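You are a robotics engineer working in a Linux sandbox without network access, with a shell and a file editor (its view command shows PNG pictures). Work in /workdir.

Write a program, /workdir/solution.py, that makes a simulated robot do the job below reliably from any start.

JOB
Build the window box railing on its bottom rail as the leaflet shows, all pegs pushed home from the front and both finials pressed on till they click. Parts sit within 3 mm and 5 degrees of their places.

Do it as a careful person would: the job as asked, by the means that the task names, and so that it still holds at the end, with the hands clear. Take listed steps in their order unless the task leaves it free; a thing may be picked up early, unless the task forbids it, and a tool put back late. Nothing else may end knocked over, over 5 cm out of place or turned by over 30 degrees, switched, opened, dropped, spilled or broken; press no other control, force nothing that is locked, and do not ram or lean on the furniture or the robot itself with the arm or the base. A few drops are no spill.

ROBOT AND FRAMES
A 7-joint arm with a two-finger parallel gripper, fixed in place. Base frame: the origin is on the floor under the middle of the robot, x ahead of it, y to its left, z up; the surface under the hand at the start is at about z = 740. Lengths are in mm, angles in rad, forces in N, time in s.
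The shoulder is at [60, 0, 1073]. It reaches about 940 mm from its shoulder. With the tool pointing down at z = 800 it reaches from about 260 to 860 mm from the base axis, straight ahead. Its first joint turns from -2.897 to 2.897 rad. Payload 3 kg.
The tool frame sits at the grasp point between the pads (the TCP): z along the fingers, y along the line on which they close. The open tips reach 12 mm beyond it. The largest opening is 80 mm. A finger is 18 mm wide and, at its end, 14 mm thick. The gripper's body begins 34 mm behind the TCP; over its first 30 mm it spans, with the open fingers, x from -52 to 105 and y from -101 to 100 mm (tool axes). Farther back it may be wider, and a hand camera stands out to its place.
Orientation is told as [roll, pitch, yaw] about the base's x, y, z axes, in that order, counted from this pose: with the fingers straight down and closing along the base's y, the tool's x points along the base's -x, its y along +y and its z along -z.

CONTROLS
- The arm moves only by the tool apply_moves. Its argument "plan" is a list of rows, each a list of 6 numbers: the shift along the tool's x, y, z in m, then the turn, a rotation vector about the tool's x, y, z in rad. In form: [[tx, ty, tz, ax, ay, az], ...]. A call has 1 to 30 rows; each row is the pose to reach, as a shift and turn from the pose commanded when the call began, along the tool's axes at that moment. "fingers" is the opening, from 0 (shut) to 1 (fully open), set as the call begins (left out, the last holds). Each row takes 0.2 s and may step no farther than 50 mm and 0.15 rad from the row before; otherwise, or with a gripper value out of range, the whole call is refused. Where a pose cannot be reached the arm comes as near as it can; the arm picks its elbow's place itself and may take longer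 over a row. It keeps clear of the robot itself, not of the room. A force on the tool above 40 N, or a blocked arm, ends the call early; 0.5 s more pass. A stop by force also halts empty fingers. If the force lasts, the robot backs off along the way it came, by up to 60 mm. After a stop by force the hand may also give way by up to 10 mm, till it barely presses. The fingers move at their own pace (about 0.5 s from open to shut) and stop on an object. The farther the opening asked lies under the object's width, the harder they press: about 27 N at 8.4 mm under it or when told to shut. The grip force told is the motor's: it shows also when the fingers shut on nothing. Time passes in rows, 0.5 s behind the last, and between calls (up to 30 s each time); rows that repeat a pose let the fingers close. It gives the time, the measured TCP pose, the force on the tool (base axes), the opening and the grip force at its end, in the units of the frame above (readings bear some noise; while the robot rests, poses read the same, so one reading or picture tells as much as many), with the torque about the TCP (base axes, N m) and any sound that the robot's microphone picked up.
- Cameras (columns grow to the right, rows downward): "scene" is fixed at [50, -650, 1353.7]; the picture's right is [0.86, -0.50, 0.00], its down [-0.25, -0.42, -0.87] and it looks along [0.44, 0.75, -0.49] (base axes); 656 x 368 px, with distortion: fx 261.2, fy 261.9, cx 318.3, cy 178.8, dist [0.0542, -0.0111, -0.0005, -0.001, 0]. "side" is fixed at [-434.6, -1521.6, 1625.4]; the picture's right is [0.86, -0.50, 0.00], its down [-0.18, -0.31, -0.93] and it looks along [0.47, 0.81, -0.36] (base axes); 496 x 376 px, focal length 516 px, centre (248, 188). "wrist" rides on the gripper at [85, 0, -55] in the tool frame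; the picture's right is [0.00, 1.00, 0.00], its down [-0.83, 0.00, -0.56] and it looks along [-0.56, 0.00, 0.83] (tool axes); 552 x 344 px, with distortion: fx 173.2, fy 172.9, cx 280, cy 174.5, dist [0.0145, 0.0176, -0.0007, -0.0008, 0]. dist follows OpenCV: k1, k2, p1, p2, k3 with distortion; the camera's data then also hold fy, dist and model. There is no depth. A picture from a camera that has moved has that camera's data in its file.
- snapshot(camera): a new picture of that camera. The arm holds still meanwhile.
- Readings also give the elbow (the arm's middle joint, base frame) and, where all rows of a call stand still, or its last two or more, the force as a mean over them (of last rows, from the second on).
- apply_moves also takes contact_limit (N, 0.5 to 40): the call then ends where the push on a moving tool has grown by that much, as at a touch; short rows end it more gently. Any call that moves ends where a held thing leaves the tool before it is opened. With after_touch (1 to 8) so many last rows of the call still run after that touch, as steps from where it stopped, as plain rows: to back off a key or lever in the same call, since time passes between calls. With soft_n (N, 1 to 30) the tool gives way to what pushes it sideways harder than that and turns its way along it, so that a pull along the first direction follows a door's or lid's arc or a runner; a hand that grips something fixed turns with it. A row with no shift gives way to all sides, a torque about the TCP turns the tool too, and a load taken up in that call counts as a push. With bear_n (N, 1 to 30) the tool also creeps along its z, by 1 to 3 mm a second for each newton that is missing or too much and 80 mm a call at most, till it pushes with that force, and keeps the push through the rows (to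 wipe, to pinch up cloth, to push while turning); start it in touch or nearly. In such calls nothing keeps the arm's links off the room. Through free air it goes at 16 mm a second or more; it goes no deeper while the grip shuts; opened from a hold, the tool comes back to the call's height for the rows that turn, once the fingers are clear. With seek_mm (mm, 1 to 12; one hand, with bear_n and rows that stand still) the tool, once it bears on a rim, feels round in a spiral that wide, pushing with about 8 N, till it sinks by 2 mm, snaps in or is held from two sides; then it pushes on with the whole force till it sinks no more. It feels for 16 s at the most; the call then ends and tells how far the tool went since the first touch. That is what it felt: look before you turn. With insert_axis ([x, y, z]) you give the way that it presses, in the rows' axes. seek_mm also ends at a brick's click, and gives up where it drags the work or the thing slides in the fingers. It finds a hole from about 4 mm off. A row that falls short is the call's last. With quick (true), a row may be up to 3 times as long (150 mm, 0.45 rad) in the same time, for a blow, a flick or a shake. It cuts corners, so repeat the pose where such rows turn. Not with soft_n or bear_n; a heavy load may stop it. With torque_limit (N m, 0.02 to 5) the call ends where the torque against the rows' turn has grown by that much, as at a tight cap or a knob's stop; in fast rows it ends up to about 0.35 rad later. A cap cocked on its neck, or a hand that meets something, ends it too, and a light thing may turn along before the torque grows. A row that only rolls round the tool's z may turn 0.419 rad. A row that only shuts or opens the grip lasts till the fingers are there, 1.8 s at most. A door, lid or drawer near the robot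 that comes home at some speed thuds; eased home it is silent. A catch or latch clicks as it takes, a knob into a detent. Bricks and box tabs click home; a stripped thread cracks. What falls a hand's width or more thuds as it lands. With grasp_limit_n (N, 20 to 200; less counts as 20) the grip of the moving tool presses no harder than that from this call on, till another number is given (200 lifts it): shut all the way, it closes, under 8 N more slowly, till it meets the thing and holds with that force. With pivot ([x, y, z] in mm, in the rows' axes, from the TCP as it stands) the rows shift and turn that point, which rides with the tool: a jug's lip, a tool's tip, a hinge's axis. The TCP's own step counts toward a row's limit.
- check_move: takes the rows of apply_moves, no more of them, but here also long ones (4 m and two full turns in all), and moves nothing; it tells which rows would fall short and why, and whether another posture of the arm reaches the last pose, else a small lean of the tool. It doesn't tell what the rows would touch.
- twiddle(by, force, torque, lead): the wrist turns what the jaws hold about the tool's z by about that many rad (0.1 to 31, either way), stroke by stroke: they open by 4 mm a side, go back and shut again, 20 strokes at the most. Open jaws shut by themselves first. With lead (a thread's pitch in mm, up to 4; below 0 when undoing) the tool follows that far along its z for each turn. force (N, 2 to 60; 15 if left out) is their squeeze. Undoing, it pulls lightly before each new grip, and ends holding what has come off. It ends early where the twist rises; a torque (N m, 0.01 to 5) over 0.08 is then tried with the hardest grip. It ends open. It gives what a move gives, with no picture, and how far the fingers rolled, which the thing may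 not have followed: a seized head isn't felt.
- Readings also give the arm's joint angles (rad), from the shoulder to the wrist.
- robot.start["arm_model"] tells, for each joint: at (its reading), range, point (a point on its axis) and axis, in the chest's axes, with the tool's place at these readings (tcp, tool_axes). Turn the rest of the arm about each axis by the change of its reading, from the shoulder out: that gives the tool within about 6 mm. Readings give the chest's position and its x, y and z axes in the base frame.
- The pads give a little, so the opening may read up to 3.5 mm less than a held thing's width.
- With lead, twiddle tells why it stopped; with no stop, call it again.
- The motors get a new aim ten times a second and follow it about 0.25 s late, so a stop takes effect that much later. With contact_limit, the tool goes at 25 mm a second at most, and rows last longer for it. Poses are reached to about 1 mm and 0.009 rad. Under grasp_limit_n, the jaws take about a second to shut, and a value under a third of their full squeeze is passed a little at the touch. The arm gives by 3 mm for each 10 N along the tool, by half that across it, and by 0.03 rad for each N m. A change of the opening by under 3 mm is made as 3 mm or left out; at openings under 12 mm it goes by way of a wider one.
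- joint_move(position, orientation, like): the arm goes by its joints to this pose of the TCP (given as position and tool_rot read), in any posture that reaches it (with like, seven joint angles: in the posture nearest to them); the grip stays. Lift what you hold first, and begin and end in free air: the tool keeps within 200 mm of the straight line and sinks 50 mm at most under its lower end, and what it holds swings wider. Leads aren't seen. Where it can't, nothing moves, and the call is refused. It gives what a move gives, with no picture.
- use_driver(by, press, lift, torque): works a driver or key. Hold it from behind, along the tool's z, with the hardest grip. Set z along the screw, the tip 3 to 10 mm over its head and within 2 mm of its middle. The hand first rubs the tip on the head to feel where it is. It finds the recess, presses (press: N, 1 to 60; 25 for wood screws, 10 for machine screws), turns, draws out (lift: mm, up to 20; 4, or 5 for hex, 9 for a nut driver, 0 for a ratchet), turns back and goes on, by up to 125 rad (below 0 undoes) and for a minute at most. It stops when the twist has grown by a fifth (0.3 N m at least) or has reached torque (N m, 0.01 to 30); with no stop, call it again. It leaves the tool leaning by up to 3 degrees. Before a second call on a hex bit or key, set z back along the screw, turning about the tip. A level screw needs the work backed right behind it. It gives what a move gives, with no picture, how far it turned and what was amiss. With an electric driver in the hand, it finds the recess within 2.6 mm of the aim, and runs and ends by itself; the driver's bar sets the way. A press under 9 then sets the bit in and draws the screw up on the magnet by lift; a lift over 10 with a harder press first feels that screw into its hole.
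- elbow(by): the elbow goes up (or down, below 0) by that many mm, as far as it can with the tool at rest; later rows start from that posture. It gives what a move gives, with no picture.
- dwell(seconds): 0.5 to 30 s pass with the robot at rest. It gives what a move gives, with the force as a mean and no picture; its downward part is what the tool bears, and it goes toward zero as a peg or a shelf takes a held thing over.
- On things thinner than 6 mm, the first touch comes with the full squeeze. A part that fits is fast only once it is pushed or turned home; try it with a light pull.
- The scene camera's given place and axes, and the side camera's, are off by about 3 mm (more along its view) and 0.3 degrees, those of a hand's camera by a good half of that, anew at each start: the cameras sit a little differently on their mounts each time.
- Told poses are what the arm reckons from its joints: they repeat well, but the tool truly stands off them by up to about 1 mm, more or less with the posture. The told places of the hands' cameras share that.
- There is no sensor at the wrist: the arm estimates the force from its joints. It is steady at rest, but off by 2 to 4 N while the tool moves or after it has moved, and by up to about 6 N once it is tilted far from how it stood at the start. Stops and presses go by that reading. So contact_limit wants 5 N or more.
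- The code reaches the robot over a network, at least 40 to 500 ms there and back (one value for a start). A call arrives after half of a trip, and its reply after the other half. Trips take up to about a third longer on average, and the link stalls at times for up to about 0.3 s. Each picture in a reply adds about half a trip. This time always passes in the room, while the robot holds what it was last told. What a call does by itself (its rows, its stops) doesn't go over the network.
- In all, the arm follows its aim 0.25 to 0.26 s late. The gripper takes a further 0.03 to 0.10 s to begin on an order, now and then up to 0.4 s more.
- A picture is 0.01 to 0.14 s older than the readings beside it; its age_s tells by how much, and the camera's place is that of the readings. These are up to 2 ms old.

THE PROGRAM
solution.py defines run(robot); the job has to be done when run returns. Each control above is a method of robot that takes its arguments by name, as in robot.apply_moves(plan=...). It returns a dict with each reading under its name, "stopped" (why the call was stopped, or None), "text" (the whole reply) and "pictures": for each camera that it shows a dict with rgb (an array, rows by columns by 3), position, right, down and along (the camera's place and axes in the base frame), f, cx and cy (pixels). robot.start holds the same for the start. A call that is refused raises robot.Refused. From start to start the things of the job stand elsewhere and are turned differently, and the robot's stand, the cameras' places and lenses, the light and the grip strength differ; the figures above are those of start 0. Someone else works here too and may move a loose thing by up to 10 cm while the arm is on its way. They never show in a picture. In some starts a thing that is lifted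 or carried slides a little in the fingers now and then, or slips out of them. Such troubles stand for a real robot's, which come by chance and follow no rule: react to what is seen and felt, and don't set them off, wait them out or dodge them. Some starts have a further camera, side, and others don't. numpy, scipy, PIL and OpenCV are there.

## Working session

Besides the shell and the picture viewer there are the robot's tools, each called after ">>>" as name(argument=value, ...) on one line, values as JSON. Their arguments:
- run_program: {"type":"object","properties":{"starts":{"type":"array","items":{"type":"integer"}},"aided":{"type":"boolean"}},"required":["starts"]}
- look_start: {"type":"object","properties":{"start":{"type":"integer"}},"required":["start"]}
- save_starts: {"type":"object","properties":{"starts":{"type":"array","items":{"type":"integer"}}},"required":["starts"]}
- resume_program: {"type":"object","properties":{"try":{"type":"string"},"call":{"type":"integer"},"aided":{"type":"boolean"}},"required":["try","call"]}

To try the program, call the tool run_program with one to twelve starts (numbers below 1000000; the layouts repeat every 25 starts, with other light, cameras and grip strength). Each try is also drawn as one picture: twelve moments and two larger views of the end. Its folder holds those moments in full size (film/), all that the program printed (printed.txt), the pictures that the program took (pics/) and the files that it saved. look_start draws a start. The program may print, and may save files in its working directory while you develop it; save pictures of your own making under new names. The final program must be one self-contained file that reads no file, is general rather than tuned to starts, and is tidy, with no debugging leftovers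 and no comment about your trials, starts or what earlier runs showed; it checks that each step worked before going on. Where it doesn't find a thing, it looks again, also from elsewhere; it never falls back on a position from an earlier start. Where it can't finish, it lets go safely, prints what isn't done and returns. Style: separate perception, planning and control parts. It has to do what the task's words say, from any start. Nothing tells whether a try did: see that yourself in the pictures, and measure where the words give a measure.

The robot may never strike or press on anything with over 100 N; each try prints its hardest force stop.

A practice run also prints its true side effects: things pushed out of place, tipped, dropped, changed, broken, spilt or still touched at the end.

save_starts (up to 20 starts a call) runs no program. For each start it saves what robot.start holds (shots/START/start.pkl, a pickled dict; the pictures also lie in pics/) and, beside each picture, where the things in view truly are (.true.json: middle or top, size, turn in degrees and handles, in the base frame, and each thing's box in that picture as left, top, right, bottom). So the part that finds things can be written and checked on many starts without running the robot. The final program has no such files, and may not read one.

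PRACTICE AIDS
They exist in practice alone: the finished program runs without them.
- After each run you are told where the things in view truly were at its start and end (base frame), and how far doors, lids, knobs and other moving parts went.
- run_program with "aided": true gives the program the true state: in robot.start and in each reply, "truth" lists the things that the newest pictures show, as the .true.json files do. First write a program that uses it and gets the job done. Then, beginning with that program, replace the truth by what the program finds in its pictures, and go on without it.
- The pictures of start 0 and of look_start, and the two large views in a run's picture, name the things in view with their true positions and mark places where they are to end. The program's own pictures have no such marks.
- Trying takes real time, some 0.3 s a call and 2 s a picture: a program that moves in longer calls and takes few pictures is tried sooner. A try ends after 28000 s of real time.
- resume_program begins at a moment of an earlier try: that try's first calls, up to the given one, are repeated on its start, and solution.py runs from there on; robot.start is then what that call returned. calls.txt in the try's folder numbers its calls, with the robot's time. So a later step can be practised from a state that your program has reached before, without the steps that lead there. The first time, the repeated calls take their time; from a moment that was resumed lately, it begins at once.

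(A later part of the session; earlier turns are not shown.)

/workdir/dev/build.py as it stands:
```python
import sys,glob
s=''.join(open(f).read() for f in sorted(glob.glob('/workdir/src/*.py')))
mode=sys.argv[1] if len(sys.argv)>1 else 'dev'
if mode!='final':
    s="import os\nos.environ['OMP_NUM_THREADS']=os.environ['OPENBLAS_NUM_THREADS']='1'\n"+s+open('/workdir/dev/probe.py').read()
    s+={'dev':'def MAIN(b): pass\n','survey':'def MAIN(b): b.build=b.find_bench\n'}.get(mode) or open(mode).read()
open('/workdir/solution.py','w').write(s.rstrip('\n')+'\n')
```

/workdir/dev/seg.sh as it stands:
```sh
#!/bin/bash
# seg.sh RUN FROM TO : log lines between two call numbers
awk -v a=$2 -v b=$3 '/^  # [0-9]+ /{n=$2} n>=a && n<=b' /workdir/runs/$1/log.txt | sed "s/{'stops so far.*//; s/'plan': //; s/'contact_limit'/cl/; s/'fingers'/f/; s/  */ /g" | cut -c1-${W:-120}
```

>>> run_program(starts=[321,302,307,309,314,316,317,319,322,300,305,312])

```text
start 321: the program ran to its end; ended at 860 s after 474 calls; force stops 0; side effects: none; picture: runs/023_start321/film.png
truly, at the start (base frame, mm): heart board middle [21.0, 636.0, 824.0], turned -45.0 degrees; fir board middle [-29.0, 686.0, 824.0], turned -45.0 degrees; heart board middle [14.0, 728.0, 824.0], turned -45.0 degrees; fir board middle [63.0, 679.0, 824.0], turned -45.0 degrees; heart board middle [148.0, 764.0, 824.0], turned -45.0 degrees; fir board middle [106.0, 721.0, 824.0], turned -45.0 degrees; heart board middle [56.0, 771.0, 824.0], turned -45.0 degrees; railing post middle [672.0, 354.0, 757.0], turned 23.0 degrees; peg middle [494.0, 288.0, 760.0], turned -45.0 degrees; peg middle [519.0, 262.0, 760.0], turned -45.0 degrees; railing post middle [365.0, 177.0, 757.0], turned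 34.0 degrees; peg middle [545.0, 237.0, 760.0], turned -45.0 degrees; peg middle [570.0, 211.0, 760.0], turned -45.0 degrees; top rail middle [230.0, 421.0, 767.0], turned -45.0 degrees; finial middle [408.0, 328.0, 764.0], turned -64.0 degrees; finial middle [486.0, 178.0, 764.0], turned -31.0 degrees
truly, at the end (base frame, mm): heart board middle [448.0, 422.0, 858.0], turned -45.0 degrees; fir board middle [339.0, 530.0, 858.0], turned -45.0 degrees; heart board middle [375.0, 494.0, 858.0], turned -45.0 degrees; fir board middle [411.0, 458.0, 858.0], turned -45.0 degrees; heart board middle [231.0, 639.0, 858.0], turned -45.0 degrees; fir board middle [267.0, 602.0, 858.0], turned -45.0 degrees; heart board middle [303.0, 566.0, 858.0], turned -45.0 degrees; railing post middle [481.0, 389.0, 869.0], turned 135.0 degrees; peg middle [191.0, 665.0, 939.0], turned -45.0 degrees; peg middle [475.0, 383.0, 939.0], turned -45.0 degrees; railing post middle [198.0, 672.0, 869.0], turned 135.0 degrees; peg middle [474.0, 382.0, 784.0], turned -45.0 degrees; peg middle [191.0, 665.0, 784.0], turned -44.0 degrees; top rail middle [340.0, 530.0, 941.0], turned -45.0 degrees; finial middle [481.0, 389.0, 980.0], turned -124.0 degrees; finial middle [198.0, 672.0, 980.0], turned 20.0 degrees
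The railing is built.

start 302: the program ran to its end; ended at 752 s after 492 calls; force stops 2, the hardest at 40 N; side effects: none; picture: runs/023_start302/film.png
truly, at the start (base frame, mm): heart board middle [-14.0, 672.0, 824.0], turned -45.0 degrees; fir board middle [-64.0, 721.0, 824.0], turned -45.0 degrees; heart board middle [-21.0, 764.0, 824.0], turned -45.0 degrees; fir board middle [28.0, 714.0, 824.0], turned -45.0 degrees; heart board middle [113.0, 799.0, 824.0], turned -45.0 degrees; fir board middle [71.0, 757.0, 824.0], turned -45.0 degrees; heart board middle [21.0, 806.0, 824.0], turned -45.0 degrees; railing post middle [365.0, 383.0, 757.0], turned -127.0 degrees; peg middle [482.0, 460.0, 747.0], turned -179.0 degrees; peg middle [489.0, 302.0, 760.0], turned -43.0 degrees; railing post middle [448.0, 299.0, 774.0], turned -153.0 degrees; peg middle [509.0, 272.0, 760.0], turned -45.0 degrees; peg middle [535.0, 246.0, 760.0], turned -45.0 degrees; top rail middle [194.0, 456.0, 767.0], turned -45.0 degrees; finial middle [328.0, 216.0, 764.0], turned -61.0 degrees; finial middle [453.0, 208.0, 764.0], turned -53.0 degrees
truly, at the end (base frame, mm): heart board middle [413.0, 457.0, 858.0], turned -45.0 degrees; fir board middle [304.0, 565.0, 858.0], turned -45.0 degrees; heart board middle [340.0, 529.0, 858.0], turned -45.0 degrees; fir board middle [376.0, 493.0, 858.0], turned -45.0 degrees; heart board middle [196.0, 674.0, 858.0], turned -45.0 degrees; fir board middle [232.0, 637.0, 858.0], turned -45.0 degrees; heart board middle [268.0, 601.0, 858.0], turned -45.0 degrees; railing post middle [446.0, 424.0, 870.0], turned 135.0 degrees; peg middle [156.0, 701.0, 784.0], turned -44.0 degrees; peg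 middle [440.0, 417.0, 939.0], turned -45.0 degrees; railing post middle [163.0, 707.0, 870.0], turned -45.0 degrees; peg middle [157.0, 700.0, 939.0], turned -45.0 degrees; peg middle [438.0, 418.0, 784.0], turned -45.0 degrees; top rail middle [305.0, 566.0, 941.0], turned -45.0 degrees; finial middle [446.0, 424.0, 980.0], turned -38.0 degrees; finial middle [163.0, 707.0, 980.0], turned -8.0 degrees
The railing is built.

start 307: the program ran to its end; ended at 749 s after 483 calls; force stops 4, the hardest at 43 N; side effects: none; picture: runs/023_start307/film.png
truly, at the start (base frame, mm): heart board middle [21.0, 636.0, 824.0], turned -45.0 degrees; fir board middle [-29.0, 686.0, 824.0], turned -45.0 degrees; heart board middle [14.0, 728.0, 824.0], turned -45.0 degrees; fir board middle [63.0, 679.0, 824.0], turned -45.0 degrees; heart board middle [148.0, 764.0, 824.0], turned -45.0 degrees; fir board middle [106.0, 721.0, 824.0], turned -45.0 degrees; heart board middle [56.0, 771.0, 824.0], turned -45.0 degrees; railing post middle [660.0, 354.0, 757.0], turned -136.0 degrees; peg middle [495.0, 289.0, 760.0], turned -47.0 degrees; peg middle [519.0, 262.0, 760.0], turned -45.0 degrees; railing post middle [511.0, 350.0, 760.0], turned 111.0 degrees; peg middle [545.0, 237.0, 760.0], turned -45.0 degrees; peg middle [570.0, 211.0, 760.0], turned -45.0 degrees; top rail middle [230.0, 421.0, 767.0], turned -45.0 degrees; finial middle [442.0, 209.0, 764.0], turned -45.0 degrees; finial middle [491.0, 159.0, 764.0], turned -45.0 degrees
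truly, at the end (base frame, mm): heart board middle [448.0, 422.0, 858.0], turned -45.0 degrees; fir board middle [339.0, 530.0, 858.0], turned -45.0 degrees; heart board middle [375.0, 494.0, 858.0], turned -45.0 degrees; fir board middle [412.0, 458.0, 858.0], turned -45.0 degrees; heart board middle [231.0, 639.0, 858.0], turned -45.0 degrees; fir board middle [267.0, 602.0, 858.0], turned -45.0 degrees; heart board middle [303.0, 566.0, 858.0], turned -45.0 degrees; railing post middle [481.0, 389.0, 869.0], turned -45.0 degrees; peg middle [191.0, 665.0, 784.0], turned 136.0 degrees; peg middle [474.0, 382.0, 784.0], turned -46.0 degrees; railing post middle [198.0, 672.0, 869.0], turned -45.0 degrees; peg middle [190.0, 665.0, 939.0], turned -45.0 degrees; peg middle [474.0, 383.0, 939.0], turned -45.0 degrees; top rail middle [339.0, 531.0, 941.0], turned -45.0 degrees; finial middle [481.0, 389.0, 980.0], turned -25.0 degrees; finial middle [198.0, 672.0, 980.0], turned 25.0 degrees
The railing is built.

start 309: the program ran to its end; ended at 901 s after 511 calls; force stops 2, the hardest at 48 N; side effects: none; picture: runs/023_start309/film.png
truly, at the start (base frame, mm): heart board middle [56.0, 672.0, 824.0], turned -45.0 degrees; fir board middle [7.0, 721.0, 824.0], turned -45.0 degrees; heart board middle [49.0, 764.0, 824.0], turned -45.0 degrees; fir board middle [99.0, 714.0, 824.0], turned -45.0 degrees; heart board middle [184.0, 799.0, 824.0], turned -45.0 degrees; fir board middle [141.0, 757.0, 824.0], turned -45.0 degrees; heart board middle [92.0, 806.0, 824.0], turned -45.0 degrees; railing post middle [410.0, 417.0, 757.0], turned -141.0 degrees; peg middle [499.0, 286.0, 749.0], turned -53.0 degrees; peg middle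 [555.0, 298.0, 760.0], turned -45.0 degrees; railing post middle [440.0, 169.0, 757.0], turned 34.0 degrees; peg middle [580.0, 272.0, 760.0], turned -45.0 degrees; peg middle [606.0, 247.0, 760.0], turned -45.0 degrees; top rail middle [265.0, 456.0, 767.0], turned -45.0 degrees; finial middle [485.0, 247.0, 756.0], turned 99.0 degrees; finial middle [530.0, 207.0, 764.0], turned -39.0 degrees
truly, at the end (base frame, mm): heart board middle [483.0, 458.0, 858.0], turned -45.0 degrees; fir board middle [375.0, 566.0, 858.0], turned -45.0 degrees; heart board middle [411.0, 529.0, 858.0], turned -45.0 degrees; fir board middle [447.0, 493.0, 858.0], turned -45.0 degrees; heart board middle [266.0, 674.0, 858.0], turned -45.0 degrees; fir board middle [302.0, 638.0, 858.0], turned -45.0 degrees; heart board middle [338.0, 602.0, 858.0], turned -45.0 degrees; railing post middle [516.0, 425.0, 869.0], turned -45.0 degrees; peg middle [510.0, 418.0, 939.0], turned -45.0 degrees; peg middle [226.0, 701.0, 939.0], turned -45.0 degrees; railing post middle [233.0, 707.0, 869.0], turned 135.0 degrees; peg middle [509.0, 418.0, 784.0], turned -46.0 degrees; peg middle [226.0, 700.0, 784.0], turned -44.0 degrees; top rail middle [375.0, 566.0, 941.0], turned -45.0 degrees; finial middle [516.0, 425.0, 980.0], turned 52.0 degrees; finial middle [233.0, 708.0, 980.0], turned 11.0 degrees
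The railing is built.

start 314: the program ran to its end; ended at 959 s after 564 calls; force stops 1, the hardest at 41 N; side effects: none; picture: runs/023_start314/film.png
truly, at the start (base frame, mm): heart board middle [365.0, 535.0, 824.0], turned -90.0 degrees; fir board middle [365.0, 605.0, 824.0], turned -90.0 degrees; heart board middle [425.0, 605.0, 824.0], turned -90.0 degrees; fir board middle [425.0, 535.0, 824.0], turned -90.0 degrees; heart board middle [545.0, 535.0, 824.0], turned -90.0 degrees; fir board middle [485.0, 535.0, 824.0], turned -90.0 degrees; heart board middle [485.0, 605.0, 824.0], turned -90.0 degrees; railing post middle [266.0, -55.0, 757.0], turned 164.0 degrees; peg middle [428.0, -43.0, 757.0], turned -92.0 degrees; peg middle [452.0, -82.0, 760.0], turned -90.0 degrees; railing post middle [398.0, -47.0, 781.0], turned -91.0 degrees; peg middle [452.0, -118.0, 760.0], turned -90.0 degrees; peg middle [452.0, -154.0, 760.0], turned -90.0 degrees; top rail middle [360.0, 235.0, 767.0], turned -90.0 degrees; finial middle [329.0, -51.0, 756.0], turned -159.0 degrees; finial middle [354.0, -136.0, 764.0], turned -68.0 degrees
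truly, at the end (base frame, mm): heart board middle [515.0, 82.0, 858.0], turned -90.0 degrees; fir board middle [515.0, 235.0, 858.0], turned -90.0 degrees; heart board middle [515.0, 184.0, 858.0], turned -90.0 degrees; fir board middle [515.0, 133.0, 858.0], turned -90.0 degrees; heart board middle [515.0, 388.0, 858.0], turned 90.0 degrees; fir board middle [515.0, 337.0, 858.0], turned -90.0 degrees; heart board middle [515.0, 286.0, 858.0], turned -90.0 degrees; railing post middle [515.0, 435.0, 869.0], turned 90.0 degrees; peg middle [506.0, 35.0, 939.0], turned -90.0 degrees; peg middle [505.0, 435.0, 784.0], turned -90.0 degrees; railing post middle [515.0, 35.0, 869.0], turned 90.0 degrees; peg middle [505.0, 35.0, 784.0], turned -90.0 degrees; peg middle [505.0, 435.0, 939.0], turned -90.0 degrees; top rail middle [515.0, 235.0, 941.0], turned -90.0 degrees; finial middle [515.0, 35.0, 980.0], turned -154.0 degrees; finial middle [515.0, 435.0, 980.0], turned -38.0 degrees
At the upper pegs, no peg can be brought in; trying anew.
The railing is built.

start 316: the program ran to its end; ended at 996 s after 606 calls; force stops 4, the hardest at 45 N; side effects: none; picture: runs/023_start316/film.png
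truly, at the start (base frame, mm): heart board middle [92.0, 707.0, 824.0], turned -45.0 degrees; fir board middle [42.0, 757.0, 824.0], turned -45.0 degrees; heart board middle [85.0, 799.0, 824.0], turned -45.0 degrees; fir board middle [134.0, 750.0, 824.0], turned -45.0 degrees; heart board middle [219.0, 834.0, 824.0], turned -45.0 degrees; fir board middle [176.0, 792.0, 824.0], turned -45.0 degrees; heart board middle [127.0, 842.0, 824.0], turned -45.0 degrees; railing post middle [739.0, 424.0, 757.0], turned 39.0 degrees; peg middle [564.0, 358.0, 760.0], turned -45.0 degrees; peg middle [590.0, 333.0, 760.0], turned -45.0 degrees; railing post middle [647.0, 529.0, 840.0], turned 53.0 degrees; peg middle [615.0, 307.0, 760.0], turned -45.0 degrees; peg middle [641.0, 282.0, 760.0], turned -45.0 degrees; top rail middle [312.0, 497.0, 767.0], turned 148.0 degrees; finial middle [512.0, 314.0, 764.0], turned -28.0 degrees; finial middle [563.0, 212.0, 764.0], turned -32.0 degrees
truly, at the end (base frame, mm): heart board middle [518.0, 493.0, 858.0], turned -45.0 degrees; fir board middle [410.0, 601.0, 858.0], turned -45.0 degrees; heart board middle [446.0, 565.0, 858.0], turned -45.0 degrees; fir board middle [482.0, 529.0, 858.0], turned -45.0 degrees; heart board middle [301.0, 709.0, 858.0], turned -45.0 degrees; fir board middle [337.0, 673.0, 858.0], turned -45.0 degrees; heart board middle [374.0, 637.0, 858.0], turned -45.0 degrees; railing post middle [551.0, 460.0, 870.0], turned 135.0 degrees; peg middle [544.0, 453.0, 784.0], turned -45.0 degrees; peg middle [262.0, 735.0, 939.0], turned -45.0 degrees; railing post middle [269.0, 743.0, 870.0], turned 135.0 degrees; peg middle [545.0, 453.0, 939.0], turned -45.0 degrees; peg middle [262.0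, 735.0, 784.0], turned -44.0 degrees; top rail middle [410.0, 601.0, 941.0], turned 135.0 degrees; finial middle [269.0, 743.0, 980.0], turned -4.0 degrees; finial middle [551.0, 460.0, 980.0], turned -4.0 degrees
At the heart boards, the heart board is not where it was; trying anew.
The railing is built.

start 317: the program ran to its end; ended at 869 s after 654 calls; force stops 0; side effects: none; picture: runs/023_start317/film.png
truly, at the start (base frame, mm): heart board middle [601.0, 85.0, 824.0], turned -135.0 degrees; fir board middle [651.0, 134.0, 824.0], turned -135.0 degrees; heart board middle [693.0, 92.0, 824.0], turned -135.0 degrees; fir board middle [643.0, 43.0, 824.0], turned -135.0 degrees; heart board middle [728.0, -42.0, 824.0], turned -135.0 degrees; fir board middle [686.0, 0.0, 824.0], turned -135.0 degrees; heart board middle [735.0, 50.0, 824.0], turned -135.0 degrees; railing post middle [392.0, -539.0, 757.0], turned -174.0 degrees; peg middle [252.0, -388.0, 760.0], turned -135.0 degrees; peg middle [227.0, -413.0, 760.0], turned -135.0 degrees; railing post middle [462.0, -326.0, 841.0], turned -10.0 degrees; peg middle [201.0, -439.0, 760.0], turned -135.0 degrees; peg middle [176.0, -464.0, 760.0], turned -135.0 degrees; top rail middle [385.0, -124.0, 767.0], turned -135.0 degrees; finial middle [171.0, -327.0, 764.0], turned -144.0 degrees; finial middle [106.0, -308.0, 764.0], turned -152.0 degrees
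truly, at the end (base frame, mm): heart board middle [601.0, 85.0, 824.0], turned -135.0 degrees; fir board middle [651.0, 134.0, 824.0], turned -135.0 degrees; heart board middle [693.0, 92.0, 824.0], turned -135.0 degrees; fir board middle [643.0, 43.0, 824.0], turned -135.0 degrees; heart board middle [728.0, -42.0, 824.0], turned -135.0 degrees; fir board middle [686.0, 0.0, 824.0], turned -135.0 degrees; heart board middle [735.0, 50.0, 824.0], turned -135.0 degrees; railing post middle [636.0, -92.0, 869.0], turned 44.0 degrees; peg middle [252.0, -388.0, 760.0], turned -135.0 degrees; peg middle [227.0, -413.0, 760.0], turned -135.0 degrees; railing post middle [419.0, -402.0, 757.0], turned -61.0 degrees; peg middle [201.0, -439.0, 760.0], turned -135.0 degrees; peg middle [176.0, -464.0, 760.0], turned -135.0 degrees; top rail middle [385.0, -124.0, 767.0], turned -135.0 degrees; finial middle [171.0, -327.0, 764.0], turned -144.0 degrees; finial middle [106.0, -308.0, 764.0], turned -152.0 degrees
At the posts, the post has slipped; trying anew.
At the posts, no post can be brought in; trying anew.
At the posts, no post can be brought in; trying anew.
At the posts, no post can be brought in; trying anew.
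At the posts, no post can be brought in; trying anew.
At the posts, no post can be brought in; trying anew.
At the posts, no post can be brought in; trying anew.
At the posts, no post can be brought in; trying anew.
At the posts, no post can be brought in; trying anew.
At the posts, no post can be brought in; trying anew.
At the posts, no post can be brought in; trying anew.
At the posts, no post can be brought in; trying anew.
At the posts, no post can be brought in; trying anew.
At the posts, no post can be brought in; trying anew.
At the posts, no post can be brought in; trying anew.
At the posts, no post can be brought in; trying anew.
At the posts, no post can be brought in; trying anew.
Giving up: a post could not be put in its place.
Not done: posts (1 not in place), lower pegs (2 not in place), heart boards (4 not in place), fir boards (3 not in place), top rail (1 not in place), upper pegs (2 not in place), finials (2 not in place)

start 319: the program ran to its end; ended at 756 s after 493 calls; force stops 1, the hardest at 40 N; side effects: none; picture: runs/023_start319/film.png
truly, at the start (base frame, mm): heart board middle [-14.0, 601.0, 824.0], turned -45.0 degrees; fir board middle [-64.0, 651.0, 824.0], turned -45.0 degrees; heart board middle [-21.0, 693.0, 824.0], turned -45.0 degrees; fir board middle [28.0, 643.0, 824.0], turned -45.0 degrees; heart board middle [113.0, 728.0, 824.0], turned -45.0 degrees; fir board middle [70.0, 686.0, 824.0], turned -45.0 degrees; heart board middle [21.0, 735.0, 824.0], turned -45.0 degrees; railing post middle [261.0, 165.0, 757.0], turned -114.0 degrees; peg middle [458.0, 252.0, 760.0], turned -45.0 degrees; peg middle [484.0, 227.0, 760.0], turned -45.0 degrees; railing post middle [609.0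, 388.0, 757.0], turned 12.0 degrees; peg middle [509.0, 201.0, 760.0], turned -45.0 degrees; peg middle [535.0, 176.0, 760.0], turned -45.0 degrees; top rail middle [194.0, 385.0, 767.0], turned -45.0 degrees; finial middle [416.0, 320.0, 764.0], turned -62.0 degrees; finial middle [437.0, 67.0, 764.0], turned -55.0 degrees
truly, at the end (base frame, mm): heart board middle [412.0, 387.0, 858.0], turned -45.0 degrees; fir board middle [304.0, 495.0, 858.0], turned -45.0 degrees; heart board middle [340.0, 459.0, 858.0], turned -45.0 degrees; fir board middle [376.0, 423.0, 858.0], turned -45.0 degrees; heart board middle [195.0, 603.0, 858.0], turned -45.0 degrees; fir board middle [232.0, 567.0, 858.0], turned -45.0 degrees; heart board middle [268.0, 531.0, 858.0], turned -45.0 degrees; railing post middle [445.0, 354.0, 869.0], turned 135.0 degrees; peg middle [156.0, 630.0, 784.0], turned -45.0 degrees; peg middle [438.0, 347.0, 784.0], turned -45.0 degrees; railing post middle [163.0, 637.0, 869.0], turned -45.0 degrees; peg middle [156.0, 630.0, 939.0], turned -45.0 degrees; peg middle [439.0, 347.0, 939.0], turned -45.0 degrees; top rail middle [304.0, 495.0, 941.0], turned -45.0 degrees; finial middle [163.0, 637.0, 980.0], turned 46.0 degrees; finial middle [445.0, 354.0, 980.0], turned -25.0 degrees
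The railing is built.

start 322: the program ran to its end; ended at 799 s after 481 calls; force stops 1, the hardest at 43 N; side effects: none; picture: runs/023_start322/film.png
truly, at the start (base frame, mm): heart board middle [415.0, 535.0, 824.0], turned -90.0 degrees; fir board middle [415.0, 605.0, 824.0], turned -90.0 degrees; heart board middle [475.0, 605.0, 824.0], turned -90.0 degrees; fir board middle [475.0, 535.0, 824.0], turned -90.0 degrees; heart board middle [595.0, 535.0, 824.0], turned -90.0 degrees; fir board middle [535.0, 535.0, 824.0], turned -90.0 degrees; heart board middle [535.0, 605.0, 824.0], turned -90.0 degrees; railing post middle [500.0, 174.0, 757.0], turned -18.0 degrees; peg middle [502.0, -46.0, 760.0], turned -90.0 degrees; peg middle [502.0, -82.0, 760.0], turned -90.0 degrees; railing post middle [674.0, -41.0, 757.0], turned -161.0 degrees; peg middle [502.0, -118.0, 760.0], turned -90.0 degrees; peg middle [502.0, -154.0, 760.0], turned -90.0 degrees; top rail middle [410.0, 235.0, 767.0], turned -90.0 degrees; finial middle [345.0, -53.0, 764.0], turned -127.0 degrees; finial middle [321.0, -117.0, 764.0], turned -90.0 degrees
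truly, at the end (base frame, mm): heart board middle [565.0, 82.0, 858.0], turned -90.0 degrees; fir board middle [565.0, 235.0, 858.0], turned -90.0 degrees; heart board middle [565.0, 184.0, 858.0], turned -90.0 degrees; fir board middle [565.0, 133.0, 858.0], turned -90.0 degrees; heart board middle [565.0, 388.0, 858.0], turned -90.0 degrees; fir board middle [565.0, 337.0, 858.0], turned -90.0 degrees; heart board middle [565.0, 286.0, 858.0], turned -90.0 degrees; railing post middle [565.0, 35.0, 869.0], turned 90.0 degrees; peg middle [555.0, 435.0, 784.0], turned -89.0 degrees; peg middle [555.0, 35.0, 784.0], turned -89.0 degrees; railing post middle [565.0, 435.0, 869.0], turned 90.0 degrees; peg middle [555.0, 435.0, 939.0], turned -90.0 degrees; top rail middle [565.0, 235.0, 941.0], turned -90.0 degrees; finial middle [565.0, 35.0, 980.0], turned -89.0 degrees; finial middle [565.0, 435.0, 980.0], turned -133.0 degrees; railing leaflet middle [748.0, 253.0, 873.0], turned -88.0 degrees
The railing is built.

start 300: the program ran to its end; ended at 1074 s after 553 calls; force stops 1, the hardest at 44 N; side effects: none; picture: runs/023_start300/film.png
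truly, at the start (base frame, mm): heart board middle [415.0, 485.0, 824.0], turned -90.0 degrees; fir board middle [415.0, 555.0, 824.0], turned -90.0 degrees; heart board middle [475.0, 555.0, 824.0], turned -90.0 degrees; fir board middle [475.0, 485.0, 824.0], turned -90.0 degrees; heart board middle [595.0, 485.0, 824.0], turned -90.0 degrees; fir board middle [535.0, 485.0, 824.0], turned -90.0 degrees; heart board middle [535.0, 555.0, 824.0], turned -90.0 degrees; railing post middle [762.0, -237.0, 757.0], turned 93.0 degrees; peg middle [503.0, -96.0, 760.0], turned -88.0 degrees; peg middle [502.0, -132.0, 760.0], turned -90.0 degrees; railing post middle [441.0, -73.0, 760.0], turned 107.0 degrees; peg middle [502.0, -168.0, 760.0], turned -90.0 degrees; peg middle [502.0, -204.0, 760.0], turned -90.0 degrees; top rail middle [430.0, 181.0, 767.0], turned -90.0 degrees; finial middle [411.0, -126.0, 764.0], turned -80.0 degrees; finial middle [410.0, -185.0, 764.0], turned -90.0 degrees
truly, at the end (base frame, mm): heart board middle [565.0, 32.0, 858.0], turned -90.0 degrees; fir board middle [565.0, 185.0, 858.0], turned -90.0 degrees; heart board middle [565.0, 134.0, 858.0], turned -90.0 degrees; fir board middle [565.0, 83.0, 858.0], turned -90.0 degrees; heart board middle [565.0, 338.0, 858.0], turned -90.0 degrees; fir board middle [565.0, 287.0, 858.0], turned -90.0 degrees; heart board middle [565.0, 236.0, 858.0], turned -90.0 degrees; railing post middle [565.0, 385.0, 870.0], turned 90.0 degrees; peg middle [556.0, -15.0, 939.0], turned -90.0 degrees; peg middle [555.0, 385.0, 939.0], turned -90.0 degrees; railing post middle [565.0, -15.0, 870.0], turned 90.0 degrees; peg middle [555.0, -15.0, 784.0], turned -90.0 degrees; peg middle [555.0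, 385.0, 784.0], turned -90.0 degrees; top rail middle [565.0, 185.0, 941.0], turned -90.0 degrees; finial middle [565.0, 385.0, 980.0], turned -11.0 degrees; finial middle [565.0, -15.0, 980.0], turned 103.0 degrees
The heart board has slid in the fingers; allowing for it.
At the heart boards, the part has slipped out; trying anew.
At the finials, the arm was stopped: the held thing left the tool; the commanded pose is now the measured one; trying anew.
The railing is built.

start 305: the program ran to its end; ended at 971 s after 534 calls; force stops 2, the hardest at 43 N; side effects: none; picture: runs/023_start305/film.png
truly, at the start (base frame, mm): heart board middle [-14.0, 672.0, 824.0], turned -45.0 degrees; fir board middle [-64.0, 721.0, 824.0], turned -45.0 degrees; heart board middle [-22.0, 764.0, 824.0], turned -45.0 degrees; fir board middle [28.0, 714.0, 824.0], turned -45.0 degrees; heart board middle [113.0, 799.0, 824.0], turned -45.0 degrees; fir board middle [70.0, 757.0, 824.0], turned -45.0 degrees; heart board middle [21.0, 806.0, 824.0], turned -45.0 degrees; railing post middle [290.0, 445.0, 757.0], turned 61.0 degrees; peg middle [458.0, 323.0, 760.0], turned -45.0 degrees; peg middle [484.0, 298.0, 760.0], turned -45.0 degrees; railing post middle [689.0, 448.0, 757.0], turned -154.0 degrees; peg middle [509.0, 272.0, 760.0], turned -45.0 degrees; peg middle [535.0, 247.0, 760.0], turned -45.0 degrees; top rail middle [203.0, 434.0, 767.0], turned 138.0 degrees; finial middle [407.0, 241.0, 764.0], turned -69.0 degrees; finial middle [404.0, 127.0, 764.0], turned -26.0 degrees
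truly, at the end (base frame, mm): heart board middle [412.0, 457.0, 858.0], turned -45.0 degrees; fir board middle [304.0, 565.0, 858.0], turned -45.0 degrees; heart board middle [340.0, 529.0, 858.0], turned -45.0 degrees; fir board middle [376.0, 493.0, 858.0], turned -45.0 degrees; heart board middle [195.0, 674.0, 858.0], turned -45.0 degrees; fir board middle [232.0, 637.0, 858.0], turned -45.0 degrees; heart board middle [268.0, 601.0, 858.0], turned -45.0 degrees; railing post middle [446.0, 425.0, 869.0], turned 135.0 degrees; peg middle [156.0, 700.0, 784.0], turned -44.0 degrees; peg middle [439.0, 417.0, 784.0], turned -45.0 degrees; railing post middle [163.0, 707.0, 869.0], turned 135.0 degrees; peg middle [155.0, 700.0, 939.0], turned -44.0 degrees; top rail middle [304.0, 566.0, 941.0], turned 135.0 degrees; finial middle [163.0, 707.0, 980.0], turned -32.0 degrees; finial middle [446.0, 425.0, 980.0], turned 1.0 degrees; railing leaflet middle [429.0, 688.0, 873.0], turned -43.0 degrees
At the finials, the finial is not where it was; trying anew.
The railing is built.

start 312: the program ran to its end; ended at 895 s after 492 calls; force stops 2, the hardest at 41 N; side effects: none; picture: runs/023_start312/film.png
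truly, at the start (base frame, mm): heart board middle [415.0, 485.0, 824.0], turned -90.0 degrees; fir board middle [415.0, 555.0, 824.0], turned -90.0 degrees; heart board middle [475.0, 555.0, 824.0], turned -90.0 degrees; fir board middle [475.0, 485.0, 824.0], turned -90.0 degrees; heart board middle [595.0, 485.0, 824.0], turned -90.0 degrees; fir board middle [535.0, 485.0, 824.0], turned -90.0 degrees; heart board middle [535.0, 555.0, 824.0], turned -90.0 degrees; railing post middle [344.0, -23.0, 757.0], turned 21.0 degrees; peg middle [483.0, -46.0, 747.0], turned -129.0 degrees; peg middle [502.0, -132.0, 760.0], turned -87.0 degrees; railing post middle [453.0, -116.0, 773.0], turned 99.0 degrees; peg middle [502.0, -168.0, 760.0], turned -90.0 degrees; peg middle [502.0, -204.0, 760.0], turned -90.0 degrees; top rail middle [410.0, 185.0, 767.0], turned -90.0 degrees; finial middle [476.0, -13.0, 764.0], turned -74.0 degrees; finial middle [435.0, -157.0, 764.0], turned -98.0 degrees
truly, at the end (base frame, mm): heart board middle [565.0, 32.0, 858.0], turned -90.0 degrees; fir board middle [565.0, 185.0, 858.0], turned -90.0 degrees; heart board middle [565.0, 134.0, 858.0], turned -90.0 degrees; fir board middle [565.0, 83.0, 858.0], turned -90.0 degrees; heart board middle [565.0, 338.0, 858.0], turned -90.0 degrees; fir board middle [565.0, 287.0, 858.0], turned -90.0 degrees; heart board middle [565.0, 236.0, 858.0], turned -90.0 degrees; railing post middle [565.0, -15.0, 869.0], turned -90.0 degrees; peg middle [556.0, -15.0, 939.0], turned -90.0 degrees; peg middle [556.0, 385.0, 939.0], turned -90.0 degrees; railing post middle [565.0, 385.0, 869.0], turned -90.0 degrees; peg middle [555.0, -15.0, 785.0], turned -91.0 degrees; peg middle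 [555.0, 385.0, 784.0], turned -88.0 degrees; top rail middle [566.0, 185.0, 941.0], turned -90.0 degrees; finial middle [565.0, -15.0, 980.0], turned -139.0 degrees; finial middle [565.0, 385.0, 980.0], turned -42.0 degrees
The railing is built.
```

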